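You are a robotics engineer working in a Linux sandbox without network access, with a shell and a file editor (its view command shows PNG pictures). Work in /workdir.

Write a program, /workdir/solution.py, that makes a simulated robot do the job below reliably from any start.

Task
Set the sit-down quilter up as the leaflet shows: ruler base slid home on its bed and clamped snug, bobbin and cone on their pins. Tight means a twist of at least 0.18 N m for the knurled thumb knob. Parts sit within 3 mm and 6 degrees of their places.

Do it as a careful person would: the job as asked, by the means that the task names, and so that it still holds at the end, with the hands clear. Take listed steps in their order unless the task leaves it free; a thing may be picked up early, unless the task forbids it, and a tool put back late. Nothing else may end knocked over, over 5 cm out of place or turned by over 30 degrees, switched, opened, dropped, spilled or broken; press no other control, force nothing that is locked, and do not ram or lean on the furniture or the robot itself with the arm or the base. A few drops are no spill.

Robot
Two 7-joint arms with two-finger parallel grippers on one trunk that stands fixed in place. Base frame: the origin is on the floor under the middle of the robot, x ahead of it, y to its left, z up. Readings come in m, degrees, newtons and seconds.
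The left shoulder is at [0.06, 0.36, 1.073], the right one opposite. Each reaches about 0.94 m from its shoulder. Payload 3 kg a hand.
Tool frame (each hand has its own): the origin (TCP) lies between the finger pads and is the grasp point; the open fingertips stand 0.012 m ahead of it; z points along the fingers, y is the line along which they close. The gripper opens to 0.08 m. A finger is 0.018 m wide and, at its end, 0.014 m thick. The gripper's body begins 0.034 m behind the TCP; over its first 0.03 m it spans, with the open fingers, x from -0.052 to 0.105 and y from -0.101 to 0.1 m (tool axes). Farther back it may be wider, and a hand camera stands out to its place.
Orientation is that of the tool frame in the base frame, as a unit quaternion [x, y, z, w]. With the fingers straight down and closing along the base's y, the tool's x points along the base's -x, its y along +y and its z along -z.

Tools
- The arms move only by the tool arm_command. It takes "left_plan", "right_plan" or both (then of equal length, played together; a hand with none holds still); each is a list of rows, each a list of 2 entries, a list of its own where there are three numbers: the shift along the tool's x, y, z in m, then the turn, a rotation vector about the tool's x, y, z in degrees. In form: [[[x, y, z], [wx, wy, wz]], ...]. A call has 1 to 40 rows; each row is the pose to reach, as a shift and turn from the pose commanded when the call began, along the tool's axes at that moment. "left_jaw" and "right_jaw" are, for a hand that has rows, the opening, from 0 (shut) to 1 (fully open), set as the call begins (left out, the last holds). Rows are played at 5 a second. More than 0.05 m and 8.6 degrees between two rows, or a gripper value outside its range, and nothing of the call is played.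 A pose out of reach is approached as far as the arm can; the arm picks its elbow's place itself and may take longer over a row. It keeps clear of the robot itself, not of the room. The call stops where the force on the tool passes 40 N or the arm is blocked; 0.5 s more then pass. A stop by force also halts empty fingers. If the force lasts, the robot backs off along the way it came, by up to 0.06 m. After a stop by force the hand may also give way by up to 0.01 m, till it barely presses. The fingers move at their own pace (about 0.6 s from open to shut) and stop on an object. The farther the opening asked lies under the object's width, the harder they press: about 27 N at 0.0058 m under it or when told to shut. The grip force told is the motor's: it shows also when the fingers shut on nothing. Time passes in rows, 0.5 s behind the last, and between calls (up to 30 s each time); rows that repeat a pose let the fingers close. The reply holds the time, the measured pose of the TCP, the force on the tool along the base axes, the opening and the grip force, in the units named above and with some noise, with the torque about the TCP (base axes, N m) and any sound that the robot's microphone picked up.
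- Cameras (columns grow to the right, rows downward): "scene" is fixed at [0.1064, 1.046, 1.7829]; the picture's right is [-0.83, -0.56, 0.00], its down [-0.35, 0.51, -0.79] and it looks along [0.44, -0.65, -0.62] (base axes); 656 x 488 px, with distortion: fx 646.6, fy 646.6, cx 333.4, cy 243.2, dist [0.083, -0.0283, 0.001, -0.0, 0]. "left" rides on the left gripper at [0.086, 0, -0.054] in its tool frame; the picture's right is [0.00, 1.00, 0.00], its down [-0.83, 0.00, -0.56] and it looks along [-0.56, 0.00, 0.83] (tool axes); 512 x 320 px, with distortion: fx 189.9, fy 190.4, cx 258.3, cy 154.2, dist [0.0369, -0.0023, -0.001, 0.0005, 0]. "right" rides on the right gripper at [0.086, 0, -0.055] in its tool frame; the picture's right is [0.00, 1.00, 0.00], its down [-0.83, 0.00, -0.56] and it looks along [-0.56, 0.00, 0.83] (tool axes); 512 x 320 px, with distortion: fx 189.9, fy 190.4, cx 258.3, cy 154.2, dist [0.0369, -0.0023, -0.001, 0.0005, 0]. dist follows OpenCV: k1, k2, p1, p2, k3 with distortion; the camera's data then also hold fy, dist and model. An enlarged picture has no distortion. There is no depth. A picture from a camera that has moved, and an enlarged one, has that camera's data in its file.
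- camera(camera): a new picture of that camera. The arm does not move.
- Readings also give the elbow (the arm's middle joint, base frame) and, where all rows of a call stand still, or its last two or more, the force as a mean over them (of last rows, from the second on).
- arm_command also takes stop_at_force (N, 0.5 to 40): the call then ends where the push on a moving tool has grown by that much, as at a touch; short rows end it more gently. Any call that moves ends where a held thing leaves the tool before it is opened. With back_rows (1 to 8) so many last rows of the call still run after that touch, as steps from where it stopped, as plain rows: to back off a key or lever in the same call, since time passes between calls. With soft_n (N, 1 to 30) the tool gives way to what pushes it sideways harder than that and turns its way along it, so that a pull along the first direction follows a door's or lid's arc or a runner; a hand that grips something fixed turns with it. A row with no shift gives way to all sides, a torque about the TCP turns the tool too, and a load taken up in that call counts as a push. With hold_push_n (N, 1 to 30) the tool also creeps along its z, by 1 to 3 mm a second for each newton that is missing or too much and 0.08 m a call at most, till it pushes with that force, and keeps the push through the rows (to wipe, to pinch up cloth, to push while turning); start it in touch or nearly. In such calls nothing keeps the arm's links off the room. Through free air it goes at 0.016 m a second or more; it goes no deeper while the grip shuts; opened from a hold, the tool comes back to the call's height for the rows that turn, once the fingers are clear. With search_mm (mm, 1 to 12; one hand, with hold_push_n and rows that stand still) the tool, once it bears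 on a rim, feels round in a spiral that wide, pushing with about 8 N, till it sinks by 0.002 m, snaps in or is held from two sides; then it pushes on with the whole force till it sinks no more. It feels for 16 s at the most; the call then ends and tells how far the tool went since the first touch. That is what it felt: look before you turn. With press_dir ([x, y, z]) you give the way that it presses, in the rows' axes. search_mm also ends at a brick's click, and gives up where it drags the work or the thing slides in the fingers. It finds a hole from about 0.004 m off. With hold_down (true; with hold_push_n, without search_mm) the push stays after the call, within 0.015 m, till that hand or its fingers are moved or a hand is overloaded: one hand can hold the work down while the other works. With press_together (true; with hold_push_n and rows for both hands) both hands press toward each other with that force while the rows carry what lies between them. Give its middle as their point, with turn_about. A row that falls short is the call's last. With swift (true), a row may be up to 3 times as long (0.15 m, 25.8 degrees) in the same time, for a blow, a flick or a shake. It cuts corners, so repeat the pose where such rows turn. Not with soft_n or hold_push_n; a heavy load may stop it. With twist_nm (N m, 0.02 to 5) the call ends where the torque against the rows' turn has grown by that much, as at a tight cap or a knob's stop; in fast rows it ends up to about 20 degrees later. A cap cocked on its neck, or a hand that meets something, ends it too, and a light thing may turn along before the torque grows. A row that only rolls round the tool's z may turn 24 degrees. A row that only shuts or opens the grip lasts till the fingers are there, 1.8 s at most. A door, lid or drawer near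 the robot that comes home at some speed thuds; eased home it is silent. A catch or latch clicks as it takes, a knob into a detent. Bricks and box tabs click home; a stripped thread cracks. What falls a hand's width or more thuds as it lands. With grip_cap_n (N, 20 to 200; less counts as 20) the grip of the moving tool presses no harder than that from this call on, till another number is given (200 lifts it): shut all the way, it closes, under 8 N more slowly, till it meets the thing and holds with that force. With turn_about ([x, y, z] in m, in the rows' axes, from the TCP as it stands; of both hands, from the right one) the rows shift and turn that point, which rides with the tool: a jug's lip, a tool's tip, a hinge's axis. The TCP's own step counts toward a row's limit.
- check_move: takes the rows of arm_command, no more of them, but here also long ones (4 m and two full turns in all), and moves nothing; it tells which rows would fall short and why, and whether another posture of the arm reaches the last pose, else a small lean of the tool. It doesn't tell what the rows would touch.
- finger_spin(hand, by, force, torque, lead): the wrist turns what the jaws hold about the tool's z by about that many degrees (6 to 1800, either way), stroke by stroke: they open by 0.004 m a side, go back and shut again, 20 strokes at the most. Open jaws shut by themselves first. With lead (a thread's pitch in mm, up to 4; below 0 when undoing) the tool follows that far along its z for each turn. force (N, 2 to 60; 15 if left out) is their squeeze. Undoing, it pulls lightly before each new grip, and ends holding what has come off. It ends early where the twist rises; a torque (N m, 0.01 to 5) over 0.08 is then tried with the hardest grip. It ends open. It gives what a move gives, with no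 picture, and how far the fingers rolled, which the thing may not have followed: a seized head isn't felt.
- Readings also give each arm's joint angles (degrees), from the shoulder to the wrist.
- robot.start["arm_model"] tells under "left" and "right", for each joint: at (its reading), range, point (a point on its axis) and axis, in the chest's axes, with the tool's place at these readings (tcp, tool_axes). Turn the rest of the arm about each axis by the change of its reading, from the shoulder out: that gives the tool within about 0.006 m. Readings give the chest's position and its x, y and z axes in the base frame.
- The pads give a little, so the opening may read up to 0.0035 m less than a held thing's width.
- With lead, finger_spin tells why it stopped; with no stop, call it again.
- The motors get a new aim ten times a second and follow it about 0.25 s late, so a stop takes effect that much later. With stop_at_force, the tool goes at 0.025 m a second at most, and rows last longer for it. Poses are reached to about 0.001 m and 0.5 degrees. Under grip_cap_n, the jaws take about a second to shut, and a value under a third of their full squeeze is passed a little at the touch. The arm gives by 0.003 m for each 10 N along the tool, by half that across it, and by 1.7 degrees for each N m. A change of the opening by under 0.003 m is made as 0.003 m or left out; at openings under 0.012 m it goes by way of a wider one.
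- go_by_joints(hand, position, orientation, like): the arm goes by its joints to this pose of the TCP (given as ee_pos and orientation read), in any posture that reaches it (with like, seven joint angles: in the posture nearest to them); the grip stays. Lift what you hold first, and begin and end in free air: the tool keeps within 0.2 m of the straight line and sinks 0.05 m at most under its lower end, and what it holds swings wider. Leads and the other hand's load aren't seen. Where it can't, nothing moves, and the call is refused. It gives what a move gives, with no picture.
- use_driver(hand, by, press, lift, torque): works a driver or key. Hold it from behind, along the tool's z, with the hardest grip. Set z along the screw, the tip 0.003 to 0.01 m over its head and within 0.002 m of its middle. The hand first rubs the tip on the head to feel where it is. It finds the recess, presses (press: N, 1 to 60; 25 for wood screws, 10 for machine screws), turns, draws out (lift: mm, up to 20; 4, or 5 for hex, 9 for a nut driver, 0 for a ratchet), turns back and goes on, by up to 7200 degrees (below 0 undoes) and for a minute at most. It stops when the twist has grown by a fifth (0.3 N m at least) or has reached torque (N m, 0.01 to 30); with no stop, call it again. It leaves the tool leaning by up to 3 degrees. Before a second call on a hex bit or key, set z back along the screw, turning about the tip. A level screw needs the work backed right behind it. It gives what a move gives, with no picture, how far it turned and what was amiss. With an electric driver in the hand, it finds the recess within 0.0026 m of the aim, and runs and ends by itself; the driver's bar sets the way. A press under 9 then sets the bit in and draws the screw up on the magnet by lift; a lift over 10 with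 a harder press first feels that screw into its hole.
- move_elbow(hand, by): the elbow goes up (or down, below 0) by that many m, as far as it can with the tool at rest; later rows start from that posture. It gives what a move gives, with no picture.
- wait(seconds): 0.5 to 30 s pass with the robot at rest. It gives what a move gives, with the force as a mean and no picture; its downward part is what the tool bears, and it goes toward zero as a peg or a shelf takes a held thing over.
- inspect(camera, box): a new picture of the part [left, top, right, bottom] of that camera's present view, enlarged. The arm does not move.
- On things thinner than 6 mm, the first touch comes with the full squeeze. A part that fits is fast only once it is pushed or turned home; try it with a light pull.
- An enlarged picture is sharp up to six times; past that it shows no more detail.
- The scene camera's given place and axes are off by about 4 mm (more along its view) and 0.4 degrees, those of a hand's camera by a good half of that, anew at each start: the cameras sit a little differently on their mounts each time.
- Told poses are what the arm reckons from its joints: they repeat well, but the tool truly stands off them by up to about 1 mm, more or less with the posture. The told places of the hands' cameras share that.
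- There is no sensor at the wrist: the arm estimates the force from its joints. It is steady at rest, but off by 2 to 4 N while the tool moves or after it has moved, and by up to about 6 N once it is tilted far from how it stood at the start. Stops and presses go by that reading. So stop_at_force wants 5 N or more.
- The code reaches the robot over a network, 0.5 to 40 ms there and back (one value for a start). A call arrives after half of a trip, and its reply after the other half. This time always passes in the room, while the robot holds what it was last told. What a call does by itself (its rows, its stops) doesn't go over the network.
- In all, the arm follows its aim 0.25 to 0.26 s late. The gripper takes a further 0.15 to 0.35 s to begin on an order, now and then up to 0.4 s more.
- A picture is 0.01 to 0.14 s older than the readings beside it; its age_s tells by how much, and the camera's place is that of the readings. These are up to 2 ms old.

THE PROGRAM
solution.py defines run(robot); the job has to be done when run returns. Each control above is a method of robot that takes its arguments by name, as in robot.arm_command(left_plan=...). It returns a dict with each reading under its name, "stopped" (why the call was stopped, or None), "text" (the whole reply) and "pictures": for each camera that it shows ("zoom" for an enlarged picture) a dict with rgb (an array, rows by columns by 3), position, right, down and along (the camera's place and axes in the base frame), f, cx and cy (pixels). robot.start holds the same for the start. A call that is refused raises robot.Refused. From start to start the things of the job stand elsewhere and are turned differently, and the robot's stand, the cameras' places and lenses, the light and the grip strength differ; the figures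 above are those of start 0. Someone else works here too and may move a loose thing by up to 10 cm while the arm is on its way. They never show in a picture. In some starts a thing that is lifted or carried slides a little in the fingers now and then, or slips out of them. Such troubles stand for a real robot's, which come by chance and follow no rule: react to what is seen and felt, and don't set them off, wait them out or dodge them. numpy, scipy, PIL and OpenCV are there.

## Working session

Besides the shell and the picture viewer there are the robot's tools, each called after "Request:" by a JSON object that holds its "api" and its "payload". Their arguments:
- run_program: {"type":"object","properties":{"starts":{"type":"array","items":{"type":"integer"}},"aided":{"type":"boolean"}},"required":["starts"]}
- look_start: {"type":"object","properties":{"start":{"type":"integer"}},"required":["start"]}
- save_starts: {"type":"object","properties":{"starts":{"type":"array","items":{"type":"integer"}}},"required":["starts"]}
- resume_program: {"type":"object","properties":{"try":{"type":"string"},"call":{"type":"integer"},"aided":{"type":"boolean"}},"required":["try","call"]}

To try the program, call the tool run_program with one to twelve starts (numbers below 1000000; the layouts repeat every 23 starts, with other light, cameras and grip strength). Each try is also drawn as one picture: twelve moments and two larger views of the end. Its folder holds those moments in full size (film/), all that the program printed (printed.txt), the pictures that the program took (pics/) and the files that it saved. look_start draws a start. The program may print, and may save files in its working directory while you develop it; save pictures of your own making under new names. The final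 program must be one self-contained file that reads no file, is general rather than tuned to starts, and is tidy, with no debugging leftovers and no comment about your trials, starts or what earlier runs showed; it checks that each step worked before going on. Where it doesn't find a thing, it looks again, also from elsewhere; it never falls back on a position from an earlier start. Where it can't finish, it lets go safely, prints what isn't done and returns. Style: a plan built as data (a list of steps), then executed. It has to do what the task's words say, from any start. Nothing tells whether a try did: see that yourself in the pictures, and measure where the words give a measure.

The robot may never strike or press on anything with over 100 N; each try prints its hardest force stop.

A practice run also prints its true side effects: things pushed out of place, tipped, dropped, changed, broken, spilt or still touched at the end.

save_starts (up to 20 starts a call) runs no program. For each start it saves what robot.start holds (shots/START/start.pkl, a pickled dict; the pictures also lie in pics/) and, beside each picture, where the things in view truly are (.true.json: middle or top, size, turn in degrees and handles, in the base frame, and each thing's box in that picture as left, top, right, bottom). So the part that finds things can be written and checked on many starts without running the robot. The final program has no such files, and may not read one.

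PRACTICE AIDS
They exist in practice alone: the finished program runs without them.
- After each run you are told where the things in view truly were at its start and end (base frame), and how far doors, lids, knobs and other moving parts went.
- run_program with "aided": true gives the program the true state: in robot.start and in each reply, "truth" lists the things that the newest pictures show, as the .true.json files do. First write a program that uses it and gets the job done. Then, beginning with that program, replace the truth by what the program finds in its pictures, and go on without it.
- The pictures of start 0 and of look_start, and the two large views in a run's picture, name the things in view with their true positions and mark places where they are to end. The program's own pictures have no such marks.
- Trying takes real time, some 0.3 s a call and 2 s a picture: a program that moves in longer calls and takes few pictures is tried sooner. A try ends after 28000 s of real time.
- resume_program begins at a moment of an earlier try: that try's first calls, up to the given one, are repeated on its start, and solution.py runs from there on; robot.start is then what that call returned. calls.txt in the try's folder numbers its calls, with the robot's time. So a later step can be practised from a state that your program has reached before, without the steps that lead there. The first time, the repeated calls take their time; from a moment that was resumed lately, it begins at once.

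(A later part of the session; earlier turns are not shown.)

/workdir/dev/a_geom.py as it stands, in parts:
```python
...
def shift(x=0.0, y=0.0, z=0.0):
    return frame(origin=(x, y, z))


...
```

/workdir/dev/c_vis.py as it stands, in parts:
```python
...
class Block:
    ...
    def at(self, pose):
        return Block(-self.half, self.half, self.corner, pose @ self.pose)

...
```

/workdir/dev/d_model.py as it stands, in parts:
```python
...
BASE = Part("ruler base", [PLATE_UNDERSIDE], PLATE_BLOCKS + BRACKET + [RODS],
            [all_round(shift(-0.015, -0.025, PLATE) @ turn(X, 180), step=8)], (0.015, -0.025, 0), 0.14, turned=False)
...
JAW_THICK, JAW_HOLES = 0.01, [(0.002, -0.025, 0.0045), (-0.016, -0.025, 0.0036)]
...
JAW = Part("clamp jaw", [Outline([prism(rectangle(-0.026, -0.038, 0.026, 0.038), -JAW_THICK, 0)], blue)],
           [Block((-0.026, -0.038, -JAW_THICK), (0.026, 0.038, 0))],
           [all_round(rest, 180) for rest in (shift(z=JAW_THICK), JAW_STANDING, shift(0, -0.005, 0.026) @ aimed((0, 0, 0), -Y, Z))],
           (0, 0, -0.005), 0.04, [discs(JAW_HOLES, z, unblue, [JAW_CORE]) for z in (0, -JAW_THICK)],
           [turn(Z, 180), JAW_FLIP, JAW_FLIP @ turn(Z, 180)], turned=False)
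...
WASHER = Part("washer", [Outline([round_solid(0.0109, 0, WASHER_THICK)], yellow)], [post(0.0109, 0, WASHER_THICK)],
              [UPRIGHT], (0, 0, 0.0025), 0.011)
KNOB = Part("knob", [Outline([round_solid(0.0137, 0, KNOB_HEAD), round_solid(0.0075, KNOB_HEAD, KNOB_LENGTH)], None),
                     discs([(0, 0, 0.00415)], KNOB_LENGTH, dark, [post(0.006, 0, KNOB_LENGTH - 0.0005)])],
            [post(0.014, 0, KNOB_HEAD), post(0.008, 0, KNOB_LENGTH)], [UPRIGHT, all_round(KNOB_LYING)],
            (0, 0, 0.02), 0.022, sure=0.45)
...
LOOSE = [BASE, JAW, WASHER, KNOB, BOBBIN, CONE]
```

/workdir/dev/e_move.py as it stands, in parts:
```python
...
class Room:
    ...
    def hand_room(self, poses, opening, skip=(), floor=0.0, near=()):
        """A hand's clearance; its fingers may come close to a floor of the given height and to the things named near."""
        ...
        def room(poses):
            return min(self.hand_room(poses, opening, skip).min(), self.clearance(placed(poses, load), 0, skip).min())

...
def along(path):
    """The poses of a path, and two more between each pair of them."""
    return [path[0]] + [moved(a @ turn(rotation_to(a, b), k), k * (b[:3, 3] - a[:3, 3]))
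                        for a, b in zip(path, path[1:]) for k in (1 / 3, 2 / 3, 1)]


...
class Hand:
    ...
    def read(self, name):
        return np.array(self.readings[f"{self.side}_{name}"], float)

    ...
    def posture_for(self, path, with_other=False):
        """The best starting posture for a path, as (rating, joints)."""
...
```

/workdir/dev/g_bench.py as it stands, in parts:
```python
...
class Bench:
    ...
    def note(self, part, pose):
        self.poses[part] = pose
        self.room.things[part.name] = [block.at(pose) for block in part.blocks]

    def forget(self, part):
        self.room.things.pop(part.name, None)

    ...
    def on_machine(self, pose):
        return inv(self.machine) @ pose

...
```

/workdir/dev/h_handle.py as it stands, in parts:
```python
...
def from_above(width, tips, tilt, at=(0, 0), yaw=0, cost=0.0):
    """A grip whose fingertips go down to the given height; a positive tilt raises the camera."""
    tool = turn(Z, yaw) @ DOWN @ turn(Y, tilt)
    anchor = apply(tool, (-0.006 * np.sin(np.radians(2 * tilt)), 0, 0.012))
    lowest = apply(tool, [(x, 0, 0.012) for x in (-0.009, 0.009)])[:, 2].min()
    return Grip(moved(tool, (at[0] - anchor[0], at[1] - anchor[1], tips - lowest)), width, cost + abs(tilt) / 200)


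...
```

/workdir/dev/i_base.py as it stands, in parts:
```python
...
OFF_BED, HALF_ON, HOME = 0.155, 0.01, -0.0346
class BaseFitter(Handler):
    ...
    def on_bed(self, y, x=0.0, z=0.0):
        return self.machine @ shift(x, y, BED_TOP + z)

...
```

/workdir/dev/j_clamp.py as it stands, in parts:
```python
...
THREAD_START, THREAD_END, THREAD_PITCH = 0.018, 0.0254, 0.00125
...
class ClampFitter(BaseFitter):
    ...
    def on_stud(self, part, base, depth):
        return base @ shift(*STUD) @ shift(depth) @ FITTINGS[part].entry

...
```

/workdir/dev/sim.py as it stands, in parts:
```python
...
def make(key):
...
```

```bash
cd /workdir/dev; cat k_job.py; echo -----; cat z1.py; echo -----; cat sim.py; echo ----; cat x0.py y0.py logrob.py mk.sh rs.sh tr.sh last.sh g.py
```

```text
# ---------------------------------------------------------------- the job

# For each pin: the seat under it, its length and its outlines.
PIN_OF = {BOBBIN: (BOBBIN_SEAT, BOBBIN_PIN_LENGTH, BOBBIN_PIN), CONE: (CONE_SEAT, CONE_PIN_LENGTH, CONE_PIN)}
# Where parts may wait (the machine's frame), and how they are set down there.
BESIDE_MACHINE = grid((-0.2, -0.02, 0.02), (-0.55, -0.45, 0.02), (0, 0, 1))
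BEFORE_MACHINE = grid((-0.22, -0.12, 0.02), (-0.2, 0.02, 0.02), (0, 0, 1))
BEYOND_BED = grid((-0.17, -0.11, 0.03), (0.16, 0.33, 0.04), (0, 0, 1))
PARKED = {CONE: UPRIGHT, BOBBIN: UPRIGHT, WASHER: UPRIGHT,
          KNOB: [turn(Z, yaw) @ KNOB_LYING for yaw in (0, -35, 35, -70, 70)],
          JAW: [on_plane(0, 0, JAW_THICK, yaw) for yaw in (-90, -130, -50, 90)]}
STOOD_UP = [turn(Z, yaw) @ JAW_STANDING for yaw in (0, -30, 180, -150, -60, -120)]
WORK_SPACE = Block((-0.4, -0.3, 0.04), (0.15, 0.45, 0.3))


class Job(ClampFitter):
    """The steps of the leaflet, and the moving of parts that stand in their way."""

    def use(self, part):
        """The grips and the goal with which a part is fitted."""
        if part in FITTINGS:
            return FITTINGS[part].grips, [self.stud_goal(part)]
        seat, length, _ = PIN_OF[part]
        return CARRY_GRIPS[part], [Goal(self.machine @ shift(*seat), (length + 0.015) * Z, ("pins",))]

    def fitting_cost(self, part, pose):
        """What it takes to fit a part from a pose once the base is on; infinite if it would be in the way there."""
        if self.poses[BASE][2, 2] < 0 and WORK_SPACE.distance(apply(self.on_machine(pose), part.corners)).min() < 0:
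            return np.inf
        poses, things = dict(self.poses), dict(self.room.things)
        self.note(BASE, self.on_bed(HOME))
        self.note(part, pose)
        move = self.plan(part, *self.use(part))
        self.poses, self.room.things = poses, things
        return move.cost if move else np.inf

    def free_spots(self, part):
        """The part's own spot and others on the table, well apart from each other, the clearest and nearest first."""
        pose = self.poses[part]
        points = apply(self.machine, np.vstack([BESIDE_MACHINE, BEFORE_MACHINE, BEYOND_BED]))
        if self.poses[BASE][2, 2] < 0:
            points = points[:-len(BEYOND_BED)]
        room = self.room.clearance(points[:, None] + 0.01 * Z, part.radius, (part.name, "table"))
        costs = 8 * np.maximum(0.06 - room, 0) + 0.5 * norm(points - pose[:3, 3], axis=1)
        spots = [vec(*part.centre(pose)[:2], underside(part, pose))] * (len(PARKED[part]) > 1)
        for index in np.argsort(costs):
            if room[index] > 0.015 and all(norm(points[index] - spot) > 0.05 for spot in spots):
                spots.append(points[index])
        return spots

    def parking_goals(self, part):
        """Poses at the spot from where a part, first moved there, is fitted most easily."""
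        face_down = part is JAW and self.poses[JAW][2, 2] < -0.5
        choices = []
        for spot in self.free_spots(part):
            poses = [frame(self.machine[:3, :3], spot) @ rest for rest in (STOOD_UP if face_down else PARKED[part])]
            goals = [Goal(pose, cost=self.fitting_cost(part, pose)) for pose in poses
                     if self.room.clearance(apply(pose, part.corners), 0, (part.name,), spot[2] + 0.001) > 0.004]
            goals = [goal for goal in goals if goal.cost < np.inf]
            move = self.plan(part, CARRY_GRIPS[part], goals) if goals else None
            if move:
                choices.append((move.cost, goals))
                print("park", part.name, np.round(apply(inv(self.machine), spot), 2), round(move.cost, 2))  # dev
            if len(choices) == 3 or move and move.cost < 2:
                break
        return min(choices, key=lambda choice: choice[0], default=(0, []))[1]

    def make_handy(self, part):
        """Moves a part, if need be, to a spot from where it can be fitted; tells whether it lies at one."""
        self.locate(part)
        self.drag_out(part)
        if self.fitting_cost(part, self.poses[part]) < np.inf:
            return True
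        fetched = self.fetch(part, CARRY_GRIPS[part], self.parking_goals(part))
        if fetched:
            self.put_down(*fetched)
        return bool(fetched)

    def clear_the_way(self):
        """Moves the tall parts out of the work space, and others from where the base would shut them in."""
        for part in (CONE, KNOB, BOBBIN, JAW, WASHER):
            if not self.make_handy(part) and part in (CONE, KNOB):
                raise Trouble(f"the {part.name} cannot be moved out of the way")

    def mount(self, part):
        self.locate(part)
        fetched = self.fetch(part, *self.use(part)) or self.make_handy(part) and self.fetch(part, *self.use(part))
        if not fetched:
            raise Trouble(f"no hand can bring the {part.name} to its place")
        (self.push_on if part in FITTINGS else self.lower_on)(*fetched)

    def lower_on(self, hand, pose):
        """Lowers the held part over its pin; where it lands on the pin's tip, feels for the bore."""
        part, start = hand.part, hand.aim
        seat, length, outlines = PIN_OF[part]
        for _ in range(3):
            machine = self.sight(hand, outlines, self.machine, [seat, seat + length * Z], level(0.003, 0.001), ("pins",))
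            self.check_hold(hand)
            place = frame(pose[:3, :3], apply(machine, seat))
            goal = place @ inv(hand.seat)
            hand.go(moved(goal, (length + 0.004) * Z), step=0.008)
            hand.settle(hand.aim)
            hand.slide(moved(goal, -0.0006 * Z), step=0.002, stop_at_force=8)
            if hand.holding and hand.pose[2, 3] > goal[2, 3] + 0.003:
                hand.send([hand.aim] * 10, hold_push_n=8, search_mm=5, press_dir=(-hand.aim[2, :3]).tolist())
            print("   lowered", (hand.load[:3, 3] - place[:3, 3]) * 1000)  # dev
            if hand.holding and hand.pose[2, 3] < goal[2, 3] + 0.003:
                self.release(hand)
                return self.confirm(hand, part, place, 0.003)
            hand.go(moved(hand.aim, (start[2, 3] - hand.aim[2, 3]) * Z), start, step=0.008)
        raise Trouble(f"the {part.name} does not go on to its pin")

    def stand_clear(self):
        for hand in self.hands:
            self.stand_by(hand)


PLAN = [
    ("find the machine and its parts", Job.take_stock),
    ("clear the way", Job.clear_the_way),
    ("put the ruler base on the bed", Job.put_base_on),
    ("slide the ruler base home", Job.push_home),
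    ("put the clamp jaw on its rods", Job.mount, JAW),
    ("put the washer on the stud", Job.mount, WASHER),
    ("put the knob on the stud", Job.mount, KNOB),
    ("tighten the knob", Job.tighten),
    ("put the bobbin on its pin", Job.mount, BOBBIN),
    ("put the cone on its pin", Job.mount, CONE),
    ("take the hands clear", Job.stand_clear),
]
TRIES = 4


def attempt(job, action, *arguments):
    """Carries out an action; gives what went wrong, or None."""
    try:
        action(job, *arguments)
    except Trouble as trouble:
        print("TROUBLE", trouble)  # dev
        return trouble
    return None


def run(robot):
    job = Job(robot)
    for number, (name, *step) in enumerate(PLAN):
        print("STEP", name); save(job, f"step{number}")  # dev
        for _ in range(TRIES):
            trouble = attempt(job, *step)
            if not trouble:
                break
            attempt(job, Job.recover)
        else:
            attempt(job, Job.stand_clear)
            print(f"Stopped: {trouble}. Not done: {'; '.join(name for name, *_ in PLAN[number:])}.")
            return
    print("The quilter is set up.")
-----
def measure(J,hand,tag):
    B=J.poses[BASE]; P=J.on_stud(JAW,B,0.041); point=JAW.centre(P)
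    eyes=[point+J.machine[:3,:3]@(-0.17,y,z) for z in (0.02,0.05,0.08) for y in (0,0.05,-0.05)]
    J.stand_by(hand.other); J.face(hand,point,eyes)
    hid=[b.at(B) for b in PLATE_BLOCKS]+J.room.things['knob']+J.room.things['washer']
    v=hand.look(point,0.055); s=P
    for k in range(2): s,sh=fit(JAW.features,s,[v],level(0.004,0.003,3,8),0.005,hid)
    print('ROLL',tag,round(sh,2),(s[:3,3]-P[:3,3])*1000,rotation_to(P,s),[t['centre'] for t in hand.readings.get('truth',[]) if t['name'] in('clamp jaw','slotted ruler base','knurled thumb knob','thrust washer')])
    return s
def nudge(J,h,s):
    up=s@shift(0.002,-0.025)@turn(Z,-rotation_to(J.on_stud(JAW,J.poses[BASE],0.041),s)[2])@shift(-0.002,0.025)
    g=from_above(0,0.0045-JAW_THICK,-15,(0.0405,0.004),-90)
    path=[up@shift(0.01)@g.pose@shift(z=-0.05),up@shift(0.01)@g.pose,up@shift(-0.002)@g.pose]
    h.travel(path,0); h.go(path[1],step=0.01,stop_at_force=8)
    for x in (0.006,0.004,0.003,0.002,0.001,0,-0.001,-0.002):
        if h.slide(up@shift(x)@g.pose,step=0.001,rest=3,stop_at_force=20): break
        print('x',x,round((inv(up)@h.pose@inv(g.pose))[0,3]*1000,1),h.read('mean force'))
    h.go(path[1],path[0],step=0.01)
def exp(J):
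    h=J.left; G=globals()
    def turnit(most,need,start):
        G.update(MOST_STROKES=most,TIGHT_STROKES=need,THREAD_START=start)
        try: J.tighten()
        except Trouble as e: print(e)
    G['roll_of']=lambda *a:None
    turnit(28,5,0.018); measure(J,h,'28')
    turnit(8,5,0.0228); measure(J,h,'36')
    turnit(20,1,0.0242); s=measure(J,h,'first trip')
    nudge(J,h,s); measure(J,h,'pushed')
    turnit(20,5,0.0254); s=measure(J,h,'tight')
    nudge(J,h,s); measure(J,h,'pushed')
    turnit(20,5,0.0254); s=measure(J,h,'tight')
PLAN[7:]=[('exp',exp)]; TRIES=1
-----
"""offline kinematic dry run: python3 sim.py 0 1 r5 ..."""
exec(open('/workdir/dev/g.py').read())
import time,io,contextlib,traceback
SURVEY=pickle.load(open('/workdir/dev/survey.pkl','rb'))
class Fake:
    class Refused(Exception): pass
    def __init__(s,start): s.start=start; s.r=dict(start); s.n=0; s.grasping=True; s.width={}; s.cmd={}; s.worst=[]; s.hops=0; s.hs=[]
    def put(s,h,q,gap=None):
        P=s.J.__dict__[h].kin.tool(q)[0]
        s.r.update({h+'_ee_pos':P[:3,3],h+'_orientation':Rotation.from_matrix(P[:3,:3]).as_quat(),h+'_joint angles':q,h+'_mean force':[0,0,0]})
    def arm_command(s,**k):
        s.n+=1; h='left' if 'left_plan' in k else 'right'; H=s.J.__dict__[h]; A=H.aim
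        poses=[A@shift(*r[0])@turn(r[1],1) for r in k[h+'_plan']]
        q=H.kin.follow(H.joints,poses+poses[-1:])[0]
        if H.kin.margin(q).min()<0: s.worst.append(('LIMIT',s.step,round(H.kin.margin(q).min(),1)))
        s.put(h,q[-1])
        if h+'_jaw' in k: s.r[h+'_finger_gap']=k[h+'_jaw']*0.08 or s.width.get(h,0)*(k.get('stop_at_force') is None and len(poses)==6 and s.grasping)
        return dict(s.r,stopped='twist' if 'twist_nm' in k else None)
    def go_by_joints(s,hand,like,**k):
        s.n+=1; H=s.J.__dict__[hand]; q=np.linspace(H.joints,like,12); s.hops+=1
        if H.part:
            T=H.kin.tool(q); s.hs[-1].append(placed(T@H.seat,H.part.corners)[...,2].min(1).mean()-TABLE)
        room=H.transit_room(q) if not H.part else np.minimum(np.minimum(H.arm_room(q),H.room.hand_room(T,H.gap)),H.room.clearance(placed(T@H.seat,H.part.corners),0))
        if room.min()<0.003: s.worst.append(('NEAR',s.step,H.part and H.part.name,round(room.min()*1000)))
        s.put(hand,np.array(like)); return dict(s.r,stopped=None)
class Dry(Job):
    def close_in(s,hand,part,grip,lead): return True
    def check_hold(s,hand): pass
    def confirm(s,*a): pass
    def look_again(s,*a): pass
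    def find(s,part): s.note(part,s.poses[part])
    def grasp(s,hand,part,grip): hand.robot.width[hand.side]=grip.width; hand.robot.hs.append([]); hand.robot.picks.append(part.name[-4:]+hand.side[0].upper()); return Job.grasp(s,hand,part,grip)
    def square_jaw(s): return True
Hand.look=lambda *a: types.SimpleNamespace(hiders=[])
def fit(f,pose,*a,**k): return pose,1.0
def layout(key):
    rnd=key.startswith('r'); rng=np.random.default_rng(int(key.lstrip('r'))); s=int(key.lstrip('r'))%12
    S=SURVEY[s]; T=S['T']; M=on_plane(*S['M'][:2,3],TABLE,yaw_of(S['M']))
    c=lambda k:np.array(T[k]['centre']); jy=T['jaw']['yaw']
    P={BASE:shift(*c('base')[:2],TABLE)@turn(Z,T['base']['yaw']-90)@BASE.stances[0][0],JAW:on_plane(*c('jaw')[:2],TABLE+0.026,jy),WASHER:shift(*c('washer')[:2],TABLE+0.016),
       KNOB:shift(*c('knob')[:2],TABLE+0.008),BOBBIN:shift(*c('bobbin')[:2],TABLE),CONE:shift(*c('cone')[:2],TABLE),BOARD:on_plane(*(c('knob')[:2]+0.0685*unit(c('jaw')[:2]-c('knob')[:2])),TABLE,jy)}
    if rnd:
        M2=on_plane(rng.choice([.78,.78,.83,.88]),rng.choice([0,.056,.107,.157,.208,.26,.309]),TABLE)
        P={k:M2@inv(M)@v for k,v in P.items()}; M=M2
    return s,M,P,(rng if rnd else None)
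def make(key):
    s,M,P,rng=layout(key)
    R=Fake(pickle.load(open(f'/workdir/shots/{s}/start.pkl','rb'))); J=Dry(R); R.J=J; R.picks=[]
    J.place_machine(M); J.table_front=TABLE_FRONT; J.room.table_front=M[0,3]+TABLE_FRONT
    J.room.things['leaflet']=[LEAFLET.at(M@SURVEY[s]['leaflet'])]
    for p in (CONE,BOBBIN) if rng else (): del P[p]
    for p,v in P.items(): J.note(p,v)
    B=P[BOARD] if apply(inv(P[BOARD]),P[JAW][:3,3])[0]<0 else P[BOARD]@turn(Z,180)
    J.note(BOARD,B); J.room.things['risers']=[b.at(B) for b in RISERS]
    for p in (CONE,BOBBIN) if rng else ():
        while True:
            x=apply(M,(rng.uniform(-.235,.1),rng.uniform(-.56,.1 if p is BOBBIN else -.13),0))
            if J.room.clearance(x[None,None]+np.array([0.01,0.1 if p is BOBBIN else 0.25,0.1])[:,None]*Z,0,('table',))[0]>p.radius+0.015: break
        J.note(p,shift(*x))
    for h in J.hands: R.put(h.side,h.joints)
    return R,J
if __name__=='__main__':
  for key in sys.argv[1:]:
    R,J=make(key); t=time.time(); out=io.StringIO(); res='ok'
    where='M(%.2f,%.2f) '%tuple(J.machine[:2,3])+' '.join('%s(%d,%d)'%(p.name[:3],*J.on_machine(J.poses[p])[:2,3]*1000) for p in (BOBBIN,CONE))
    with contextlib.redirect_stdout(out):
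        for n,(name,*step) in enumerate(PLAN):
            if n==0: continue
            R.step=n; print('STEP',name)
            try: step[0](J,*step[1:])
            except Trouble as e: res=f'FAIL {n} {e}'; break
            except Exception: res=traceback.format_exc(); break
    open(f'/tmp/sim_{key}.txt','w').write(out.getvalue())
    print(key,where,res,'%ds'%(time.time()-t),'calls',R.n,' '.join('%s:%dx%d'%(p.strip(),len(h),1000*np.mean(h or [0])) for p,h in zip(R.picks,R.hs)),R.worst[:4] or '',flush=True)
----
import pickle
def viewpose(point,az,el,dist,roll=0):
    d=turn(Z,az)[:3,:3]@vec(np.cos(np.radians(el)),0,-np.sin(np.radians(el)))
    return aimed(point-dist*d,d,turn(Z,az)[:3,:3]@Y)@turn(Z,roll)@inv(NOMINAL_MOUNT)
def up(P,h): return moved(P,h*Z)
def scenezoom(J,point,r):
    p=J.left.robot.start['pictures']['scene']; d=point-p['position']
    u=p['cx']+p['f']*(d@p['right'])/(d@p['along']); v=p['cy']+p['f']*(d@p['down'])/(d@p['along']); w=p['f']*r/(d@p['along'])
    J.left.call('inspect',camera='scene',box=[int(max(0,u-1.34*w)),int(max(0,v-w)),int(min(655,u+1.34*w)),int(min(487,v+w))])
def save(J,name='state'):
    r=J.left.robot
    extra={k:v for k,v in J.__dict__.items() if k not in('room','hands','left','right','poses','views')}
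    pickle.dump(dict(start=r.start,room={k:[(b.half,b.corner,b.pose) for b in v] for k,v in J.room.things.items()},front=J.room.table_front,extra=extra,poses={p.name:P for p,P in J.poses.items()},
        hands=[dict(mount=h.mount,aim=h.aim,seat=h.seat,trail=h.trail[-40:],width=h.width,part=h.part and h.part.name) for h in J.hands]),open(name+'.pkl','wb'))
    print('SAVED',name,'at call',r.n)
def restore(robot,cls,path):
    S=pickle.load(open(f'/workdir/runs/{path}.pkl','rb')); now=dict(robot.start); robot.start=S['start']
    J=cls(robot); J.left.readings.update(now); J.room.things={k:[Block(-h,h,c,p) for h,c,p in v] for k,v in S['room'].items()}; J.room.table_front=S['front']; J.__dict__.update(S['extra'])
    names={p.name:p for p in LOOSE+[BOARD]}
    J.poses={names[k]:v for k,v in S['poses'].items()}
    for h,d in zip(J.hands,S['hands']): h.__dict__.update(d); h.part=names.get(d['part'])
    return J
def roll_of(J,hand,tag):
    B=J.poses[BASE]; P=J.on_stud(JAW,B,0.039); hid=[b.at(B) for b in PLATE_BLOCKS]
    v=hand.look(JAW.centre(P),0.06); s=P
    for k in range(2): s,sh=fit(JAW.features,s,[v],level(0.004,0.003,3,8),0.005,hid)
    print('ROLL',tag,round(sh,2),(s[:3,3]-P[:3,3])*1000,rotation_to(P,s))
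def resume_run(path, first):
    def run(robot):
        job = restore(robot, Job, path)
        Job0 = globals()['Job']; globals()['Job'] = lambda robot: job
        for n in ('take_stock','recover','stand_clear'): setattr(globals()['Job'], n, getattr(Job0, n))
        del PLAN[:first]
        global save
        s0 = save; save = lambda J, name: s0(J, f"step{int(name[4:]) + first}")
        run0(robot)
    return run
run0 = run


# ---- development harness
import pickle as _pk
class _Log:
    def __init__(s,robot):
        s._r=robot; s.start=robot.start; s.Refused=robot.Refused; s._f=open('log.pkl','wb'); _pk.dump(('start',{},robot.start),s._f); s._f.flush(); s.n=0
    def __getattr__(s,name):
        fn=getattr(s._r,name)
        def call(**k):
            s.n+=1
            try: r=fn(**k)
            except s.Refused as e:
                print(f'[{s.n}] {name} REFUSED {e}'); raise
            _pk.dump((name,k,dict(r)),s._f); s._f.flush()
            if name not in('inspect','camera','check_move'):
                for h in ('left','right'):
                    if h+'_plan' in k or k.get('hand')==h or (name=='wait' and h=='left'):
                        o={a:(round(b,3) if isinstance(b,float) else b) for a,b in k.items() if not a.endswith('_plan') and a not in('position','orientation','like','hand','press_dir')}
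                        print(f"[{s.n}] {name[:3]} {h[0]}{len(k.get(h+'_plan',[]))} t{r['t']:.0f} {r[h+'_ee_pos']} F{r.get(h+'_mean force',r[h+'_force'])} M{r[h+'_wrist_torque']} g{r[h+'_finger_gap']}/{r[h+'_grasp_force']} q{[round(x) for x in r[h+'_joint angles']]} {o or ''} {'STOP '+str(r['stopped']) if r['stopped'] else ''}".replace(', ',','))
                extra=[l for l in r['text'].split('\n') if not l.startswith(('t:','left_','right_','chest')) and 'joints allow a turn' not in l and 'stops so far' not in l]
                if extra: print('      ',extra)
            return r
        return call
_run=run
def run(robot):
    np.set_printoptions(precision=4,suppress=True,linewidth=160)
    import contextlib,traceback,time
    t0=time.process_time()
    with open('trace.txt','w',buffering=1) as f, contextlib.redirect_stdout(f):
        try: _run(_Log(robot))
        except Exception: traceback.print_exc(file=f)
    print('cpu %.0f'%(time.process_time()-t0), open('trace.txt').read().strip().split('\n')[-1][:200])
#!/bin/bash
cd /workdir/dev; cat [a-z]_*.py "$@" logrob.py > ../solution.py; python3 -m py_compile ../solution.py
#!/bin/bash
# rs.sh NNN_startX step [extra files] : build a program that resumes from that step
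cd /workdir/dev; echo "run = resume_run('$1/step$2', $2)" > /tmp/z.py; ./mk.sh x0.py y0.py "${@:3}" /tmp/z.py; grep "SAVED step$2" ../runs/$1/trace.txt; head -1 ../runs/$1/calls.txt
#!/bin/bash
# tr.sh [dir] : trace without the plain moves, runs of plans, poor matches, strokes
d=${1:-$(ls -d /workdir/runs/*_start* | tail -1)}; grep -E -v "^\[|^SAVED|torque grew" $d/trace.txt | awk '
function flush(){ if(n)print p" (x"n")"; n=0; if(m)print "    ("m" poor matches)"; m=0; if(f!="")print "   feel"f; f=""; if(s!="")print "   strokes "s; s=""}
/^plan/{p=$0;n++;next} /^ +match/{if($NF<0.4){m++;next}} /^ +feel/{f=f" "$3; next} /^ +stroke/{s=s $3; next} {flush(); print} END{flush()}' | cut -c1-${W:-150}; grep -E 'STOP|REFUSED' $d/trace.txt | grep -v twist_nm | sed -E 's/ M\[.*STOP stopped/ /' | cut -c1-170
#!/bin/bash
# last.sh [n pics] [cols] : montage of the last n zooms of the newest run
cd /workdir/dev; python3 - "$@" <<'P'
import sys,glob,devlib as D,os
a=sys.argv[1:]; n=int(a[0]) if a else 6; cols=int(a[1]) if len(a)>1 else 3
d=a[2] if len(a)>2 else sorted(glob.glob('/workdir/runs/*_start*'))[-1]
L=D.readlog(d); z=[(i,r['pictures']['zoom']['rgb']) for i,(nm,k,r) in enumerate(L) if nm=='inspect'][-n:]
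import cv2
z=[(i,p if p.shape[1]==512 else cv2.resize(p,(430,320),interpolation=cv2.INTER_AREA)) for i,p in z]
print(d,[i for i,_ in z]); D.show([p for _,p in z],cols)
P
import os,sys,glob,json
exec(''.join(open(f).read() for f in sorted(glob.glob('/workdir/dev/[a-z]_*.py'))))
import devlib as D, lib0
from scipy.optimize import least_squares
G=globals()
DM=shift(0.00063,-0.00029,0.00205)@turn(vec(0.16,0.322,-0.048),1)
def V4(run,i,dm=DM):
    f=glob.glob('/workdir/runs/%03d_start0/pics/%03d_*.png'%(run,i))[0][:-4]
    p=lib0.load(f); return View(p,camera_pose(p)@dm)
def VL(L,i,dm=DM):
    p=L[i][2]['pictures']['zoom']; return View(p,camera_pose(p)@dm)
def tri(obs):
    M=np.zeros((3,3)); b=np.zeros(3)
    for v,u in obs:
        d=unit(v.rays(u)); Q=np.eye(3)-np.outer(d,d); M+=Q; b+=Q@v.eye
    return np.linalg.solve(M,b)
def wire(view,solids,pose,im=None,k=1,col=(255,0,0)):
    im=cv2.resize(view.rgb.astype(np.uint8),None,fx=k,fy=k,interpolation=cv2.INTER_CUBIC) if im is None else im
    for s in solids:
        u=np.clip((view.project(apply(pose,s))+.5)*k-.5,-3000,3000)
        for ring in u: cv2.polylines(im,[np.round(ring*8).astype(np.int32)],True,col,1,cv2.LINE_AA,3)
        if len(s[0])<=8:
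            for a,b in zip(*u): cv2.line(im,tuple(np.round(a*8).astype(int)),tuple(np.round(b*8).astype(int)),col,1,cv2.LINE_AA,3)
    return im
from scipy.spatial import cKDTree
def bundle(make,p0,views,reaches=(8,5,3,2.5,2.5),fixed=(),sig=3):
    names=[k for k in p0 if k not in fixed]; p=dict(p0)
    for reach in reaches:
        obs=[]
        F,pose=make(p)
        for vi,v in enumerate(views):
            for fi,f in enumerate(F):
                pts,n=visible_edges(f,pose,v,4,())
                if len(pts)<3: continue
                u=v.project(apply(pose,pts)); e,c=find_edges(v,f.tint,u,n,reach); obs.append((vi,fi,u,n,e,c))
        def off(q):
            F,pose=make(q); out=[]
            for vi,fi,u,n,e,c in obs:
                pts,m=F[fi].edges(pose,views[vi],1); w=views[vi].project(apply(pose,pts))
                j=cKDTree(np.c_[w,m*10]).query(np.c_[u,n*10])[1]; out.append(np.sum((w[j]-u)*m[j],1))
            return np.concatenate(out)
        o0=off(p); J=np.array([np.clip((off({**p,k:p[k]+0.1})-o0)/0.1,-15,15) for k in names]).T
        e=np.concatenate([o[4] for o in obs]); c=np.concatenate([o[5] for o in obs]); d=np.zeros(len(names))
        for tol in (1,.5,.3,.25,.25):
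            w=c/(1+((e-J@d)/(tol*reach))**2)**2/reach**2
            H=J.T*w@J+np.eye(len(names))/sig**2
            d=np.linalg.solve(H,J.T@(w*e)-np.array([p[k]-p0[k] for k in names])/sig**2)
        for k,x in zip(names,d): p[k]+=x
    print('share',np.mean(c*(abs(e-J@d)<1.3)).round(2),' '.join(f'{k}={p[k]:.2f}±{s:.2f}' for k,s in zip(names,np.sqrt(np.diag(inv(H))))))
    return p
def along_x(s): return s[...,[2,0,1]]
def along_y(s): return s[...,[1,2,0]]
def mm(*a): return np.array(a,float)/1000
def dots(views,F,pose,cols=3,k=1,name='a',hiders=()):
    ims=[]
    for v in views:
        im=cv2.resize(v.rgb.astype(np.uint8),None,fx=k,fy=k,interpolation=cv2.INTER_CUBIC)
        for f in F:
            p,n=visible_edges(f,pose,v,5/k,hiders)
            for u in (v.project(apply(pose,p))+.5)*k-.5: cv2.circle(im,tuple(np.round(u*8).astype(int)),6,(255,0,0),-1,cv2.LINE_AA,3)
        ims.append(im)
    D.show(ims,cols,name)
import pickle,types
def fake(s):
    S=pickle.load(open('/workdir/dev/survey.pkl','rb'))[s]
    rb=types.SimpleNamespace(start=pickle.load(open(f'/workdir/shots/{s}/start.pkl','rb')))
    room=Room(); rd=dict(rb.start); L=Hand(rb,'left',room,rd); R=Hand(rb,'right',room,rd); L.other=R; R.other=L
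    M=on_plane(*S['M'][:2,3],TABLE,yaw_of(S['M']))
    room.things['table']=[b.at(M) for b in (TABLE_TOP,TABLE_FRAME,*REGULATOR)]
    room.things['machine']=[b.at(M) for b in MACHINE_BLOCKS+PINS]
    return S,M,room,L,R
exec(open('/workdir/dev/x0.py').read())
def revive(path,cls=None):
    d=glob.glob('/workdir/runs/'+path.split('/')[0]+'_*')[0]; L=D.readlog(d)
    S=pickle.load(open(d+'/'+path.split('/')[1]+'.pkl','rb'))
    return L,lambda n:restore(types.SimpleNamespace(start=state_at(L,n)),cls or Job,d.split('/')[-1]+'/'+path.split('/')[1])
def state_at(L,n):
    s={}
    for _,_,r in L[:n+1]: s.update(r)
    return s
def view_at(J,L,n):
    h=getattr(J,L[n][1]['camera']); old=dict(h.readings); h.readings.update(state_at(L,n))
    h.call=lambda *a,**k:L[n][2]; v=h.picture([0,0,1,1]); del h.call; h.readings.update(old); return v
```

```bash
cd /workdir/dev; ls ../runs | tail -5; W=260 ./tr.sh ../runs/040_start1 | head -70; cat ../runs/040_start1/printed.txt | tail -20 | cut -c1-400; ls ../runs/040_start1
```

```text
038_start1
038_start2
038_start4
039_start1
040_start1
STEP exp
   strokes 0100001000000000100000000000
the knob does not come tight
ROLL 28 0.91 [-0.2734 -1.0208 -0.6657] [-0.9102 -1.0386 -0.4875] [[0.792, 0.049, 0.842], [0.733, 0.02, 0.836], [0.724, 0.019, 0.811], [0.697, 0.019, 0.812]]
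   strokes 00000000
the knob does not come tight
ROLL 36 0.91 [ 0.4995 -0.8116 -0.5751] [-0.8581 -0.8116 -0.4869] [[0.793, 0.049, 0.842], [0.733, 0.02, 0.836], [0.726, 0.019, 0.811], [0.699, 0.019, 0.812]]
   strokes 00000001
  confirm knob 0.67 0.77 [-1.9  0.1  0.5] [0.4 1.2 0.1]
ROLL first trip 0.94 [ 0.8902 -1.3121 -0.7036] [-0.6977 -0.7727 -1.2132] [[0.792, 0.049, 0.842], [0.734, 0.019, 0.836], [0.726, 0.018, 0.811], [0.699, 0.019, 0.812]]
x 0.006 6.1 [-0.24 -4.66  0.4 ]
x 0.004 4.5 [-0.15 -2.45 -1.57]
x 0.003 3.1 [-1.08 -1.93 -1.04]
x 0.002 1.5 [-0.2  -4.57 -0.03]
x 0.001 1.5 [-0.09 -4.73 -0.02]
x 0 0.3 [-0.77 -2.64  0.32]
x -0.001 -1.1 [-0.95 -4.51 -1.39]
x -0.002 -1.6 [-2.24 -5.62 -1.41]
ROLL pushed 0.93 [ 0.557  -0.5754 -0.6556] [-0.7641 -0.2994 -1.194 ] [[0.792, 0.049, 0.842], [0.734, 0.02, 0.836], [0.726, 0.019, 0.811], [0.699, 0.02, 0.812]]
   strokes 123012345
  confirm knob 0.86 0.73 [-1.1 -0.2  1.6] [-0.2  2.8  0. ]
ROLL tight 0.92 [ 0.7776 -1.9171 -0.733 ] [-0.5697 -0.8283 -1.3622] [[0.792, 0.049, 0.842], [0.734, 0.019, 0.836], [0.726, 0.018, 0.811], [0.7, 0.018, 0.812]]
x 0.006 6.4 [-0.54 -3.61 -0.22]
x 0.004 4.1 [-2.06 -4.72 -1.52]
x 0.003 3.2 [ 0.76 -2.72  0.26]
x 0.002 2.1 [ 0.29 -4.16 -1.18]
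x 0.001 0.8 [-1.12 -4.74  0.29]
x 0 0.3 [-0.93 -4.05 -0.16]
x -0.001 -1.4 [-0.41 -2.86 -0.93]
x -0.002 -1.3 [-0.63 -2.44 -0.86]
ROLL pushed 0.93 [ 0.213  -1.0512 -0.8331] [-1.0202 -0.9892 -1.3109] [[0.792, 0.049, 0.842], [0.733, 0.02, 0.836], [0.726, 0.019, 0.811], [0.699, 0.019, 0.812]]
   strokes 12345
  confirm knob 0.65 0.74 [-1.5 -0.4  1. ] [ 0.3  2.2 -0.1]
ROLL tight 0.94 [ 0.7177 -1.5531 -0.6073] [-0.7122 -1.0577 -1.4181] [[0.792, 0.049, 0.842], [0.734, 0.019, 0.836], [0.727, 0.018, 0.811], [0.7, 0.018, 0.812]]
The quilter is set up.
cpu 13 The quilter is set up.
calls.txt
film
film.png
log.pkl
pics
printed.txt
solution.py
step7.pkl
trace.txt
```

```bash
cd /workdir/dev; cat > t50.py <<'E'
exec(open('sim.py').read().split("if __name__")[0])
for key in ('1','8','5'):
    R,J=make(key)
    for p in LOOSE: J.forget(p)
    B=J.on_bed(HOME); J.note(BASE,B)
    J.note(WASHER,J.on_stud(WASHER,B,0.0305)); J.note(KNOB,J.on_stud(KNOB,B,THREAD_END))
    P=J.on_stud(JAW,B,0.041)
    print(key,J.on_machine(P).round(4))
    for tips in (0.003,0.005):
      for y in (0,0.01,0.015,0.02,0.025):
        row=[]
        for tilt in (10,0,-10,-15,-20,-28,-35):
            g=from_above(0.052,tips-JAW_THICK,tilt,(0,y),-90); at=P@g.pose
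            path=[at@shift(z=-0.05),at]
            r1=J.room.hand_room(along(path),0.066,('ruler base','machine')).min()
            r2=J.room.hand_room(along(path),0.066,('knob','washer')).min()
            row.append('%3d/%3d(%.1f,%.1f)'%(r1*1000,r2*1000,J.left.posture_for(path)[0],J.right.posture_for(path)[0]))
        print(tips,y,*row)
E
OMP_NUM_THREADS=1 python3 t50.py
```

```text
1 [[-0.      0.     -1.     -0.0498]
 [-1.      0.      0.     -0.0878]
 [ 0.      1.      0.      0.097 ]
 [ 0.      0.      0.      1.    ]]
0.003 0 -15/  3(0.4,0.4)  -9/  2(1.0,1.0)  -2/  3(1.0,1.0)   0/  4(1.0,1.0)   2/  4(1.0,1.0)   5/  4(1.0,1.0)   9/ -1(1.0,1.0)
0.003 0.01 -13/  3(0.7,0.7) -10/  2(1.0,1.0)  -2/  3(1.0,1.0)   0/  4(1.0,1.0)   2/  4(1.0,1.0)   8/  4(1.0,1.0)  15/ -1(1.0,1.0)
0.003 0.015 -16/  3(0.9,0.9) -10/  2(1.0,1.0)  -2/  3(1.0,1.0)   0/  4(1.0,1.0)   4/  4(1.0,1.0)  11/  4(1.0,1.0)  18/ -1(1.0,1.0)
0.003 0.02 -16/  3(1.0,1.0) -10/  2(1.0,1.0)  -2/  3(1.0,1.0)   1/  4(1.0,1.0)   6/  4(1.0,1.0)  15/  0(1.0,1.0)  22/ -3(1.0,1.0)
0.003 0.025 -16/  3(1.0,1.0) -10/  2(1.0,1.0)   0/  3(1.0,1.0)   4/  2(1.0,1.0)  10/  0(1.0,1.0)  19/ -2(1.0,1.0)  27/ -5(1.0,1.0)
0.005 0 -13/  5(0.4,0.4)  -8/  4(1.0,1.0)   0/  5(1.0,1.0)   2/  6(1.0,1.0)   4/  6(1.0,1.0)   7/  6(1.0,1.0)  10/  0(1.0,1.0)
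0.005 0.01 -13/  5(0.7,0.7)  -8/  4(1.0,1.0)   0/  5(1.0,1.0)   2/  6(1.0,1.0)   4/  6(1.0,1.0)  10/  6(1.0,1.0)  16/  0(1.0,1.0)
0.005 0.015 -14/  5(0.9,0.9)  -8/  4(1.0,1.0)   0/  5(1.0,1.0)   2/  6(1.0,1.0)   6/  6(1.0,1.0)  13/  5(1.0,1.0)  20/  0(1.0,1.0)
0.005 0.02 -14/  5(1.0,1.0)  -8/  4(1.0,1.0)   0/  5(1.0,1.0)   3/  6(1.0,1.0)   8/  5(1.0,1.0)  16/  1(1.0,1.0)  24/ -1(1.0,1.0)
0.005 0.025 -14/  5(1.0,1.0)  -8/  4(1.0,1.0)   0/  4(1.0,1.0)   6/  3(1.0,1.0)  11/  1(1.0,1.0)  20/ -1(1.0,1.0)  28/ -4(1.0,1.0)
8 [[ 0.      0.     -1.     -0.0498]
 [-1.      0.     -0.     -0.0878]
 [ 0.      1.      0.      0.097 ]
 [ 0.      0.      0.      1.    ]]
0.003 0 -15/  3(0.4,0.4)  -9/  2(1.0,1.0)  -2/  3(1.0,1.0)   0/  4(1.0,1.0)   2/  4(1.0,1.0)   5/  4(1.0,1.0)   9/ -1(1.0,1.0)
0.003 0.01 -13/  3(0.7,0.7) -10/  2(1.0,1.0)  -2/  3(1.0,1.0)   0/  4(1.0,1.0)   2/  4(1.0,1.0)   8/  4(1.0,1.0)  15/ -1(1.0,1.0)
0.003 0.015 -16/  3(0.9,0.9) -10/  2(1.0,1.0)  -2/  3(1.0,1.0)   0/  4(1.0,1.0)   4/  4(1.0,1.0)  11/  4(1.0,1.0)  18/ -1(1.0,1.0)
0.003 0.02 -16/  3(1.0,1.0) -10/  2(1.0,1.0)  -2/  3(1.0,1.0)   1/  4(1.0,1.0)   6/  4(1.0,1.0)  15/  0(1.0,1.0)  22/ -3(1.0,1.0)
0.003 0.025 -16/  3(1.0,1.0) -10/  2(1.0,1.0)   0/  3(1.0,1.0)   4/  2(1.0,1.0)  10/  0(1.0,1.0)  19/ -2(1.0,1.0)  27/ -5(1.0,1.0)
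0.005 0 -13/  5(0.4,0.4)  -8/  4(1.0,1.0)   0/  5(1.0,1.0)   2/  6(1.0,1.0)   4/  6(1.0,1.0)   7/  6(1.0,1.0)  10/  0(1.0,1.0)
0.005 0.01 -13/  5(0.7,0.7)  -8/  4(1.0,1.0)   0/  5(1.0,1.0)   2/  6(1.0,1.0)   4/  6(1.0,1.0)  10/  6(1.0,1.0)  16/  0(1.0,1.0)
0.005 0.015 -14/  5(0.9,0.9)  -8/  4(1.0,1.0)   0/  5(1.0,1.0)   2/  6(1.0,1.0)   6/  6(1.0,1.0)  13/  5(1.0,1.0)  20/  0(1.0,1.0)
0.005 0.02 -14/  5(1.0,1.0)  -8/  4(1.0,1.0)   0/  5(1.0,1.0)   3/  6(1.0,1.0)   8/  5(1.0,1.0)  16/  1(1.0,1.0)  24/ -1(1.0,1.0)
0.005 0.025 -14/  5(1.0,1.0)  -8/  4(1.0,1.0)   0/  4(1.0,1.0)   6/  3(1.0,1.0)  11/  1(1.0,1.0)  20/ -1(1.0,1.0)  28/ -4(1.0,1.0)
5 [[-0.      0.     -1.     -0.0498]
 [-1.      0.     -0.     -0.0878]
 [ 0.      1.      0.      0.097 ]
 [ 0.      0.      0.      1.    ]]
0.003 0 -15/  3(0.4,0.4)  -9/  2(1.0,1.0)  -2/  3(0.7,1.0)   0/  4(0.4,1.0)   2/  4(0.2,1.0)   5/  4(0.6,1.0)   9/ -1(1.0,1.0)
0.003 0.01 -13/  3(0.7,0.7) -10/  2(1.0,1.0)  -2/  3(0.6,1.0)   0/  4(0.3,1.0)   2/  4(0.3,1.0)   8/  4(0.7,1.0)  15/ -1(1.0,1.0)
0.003 0.015 -16/  3(0.9,0.9) -10/  2(1.0,1.0)  -2/  3(0.6,1.0)   0/  4(0.3,1.0)   4/  4(0.3,1.0)  11/  4(0.7,1.0)  18/ -1(1.0,1.0)
0.003 0.02 -16/  3(1.0,1.0) -10/  2(1.0,1.0)  -2/  3(0.6,1.0)   1/  4(0.3,1.0)   6/  4(0.3,1.0)  15/  0(0.7,1.0)  22/ -3(1.0,1.0)
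0.003 0.025 -16/  3(1.0,1.0) -10/  2(1.0,1.0)   0/  3(0.5,1.0)   4/  2(0.3,1.0)  10/  0(0.3,1.0)  19/ -2(0.8,1.0)  27/ -5(1.0,1.0)
0.005 0 -13/  5(0.4,0.4)  -8/  4(1.0,1.0)   0/  5(0.7,1.0)   2/  6(0.4,1.0)   4/  6(0.2,1.0)   7/  6(0.6,1.0)  10/  0(1.0,1.0)
0.005 0.01 -13/  5(0.7,0.7)  -8/  4(1.0,1.0)   0/  5(0.6,1.0)   2/  6(0.3,1.0)   4/  6(0.3,1.0)  10/  6(0.7,1.0)  16/  0(1.0,1.0)
0.005 0.015 -14/  5(0.9,0.9)  -8/  4(1.0,1.0)   0/  5(0.6,1.0)   2/  6(0.3,1.0)   6/  6(0.3,1.0)  13/  5(0.7,1.0)  20/  0(1.0,1.0)
0.005 0.02 -14/  5(1.0,1.0)  -8/  4(1.0,1.0)   0/  5(0.6,1.0)   3/  6(0.3,1.0)   8/  5(0.3,1.0)  16/  1(0.7,1.0)  24/ -1(1.0,1.0)
0.005 0.025 -14/  5(1.0,1.0)  -8/  4(1.0,1.0)   0/  4(0.5,1.0)   6/  3(0.3,1.0)  11/  1(0.3,1.0)  20/ -1(0.7,1.0)  28/ -4(1.0,1.0)
```

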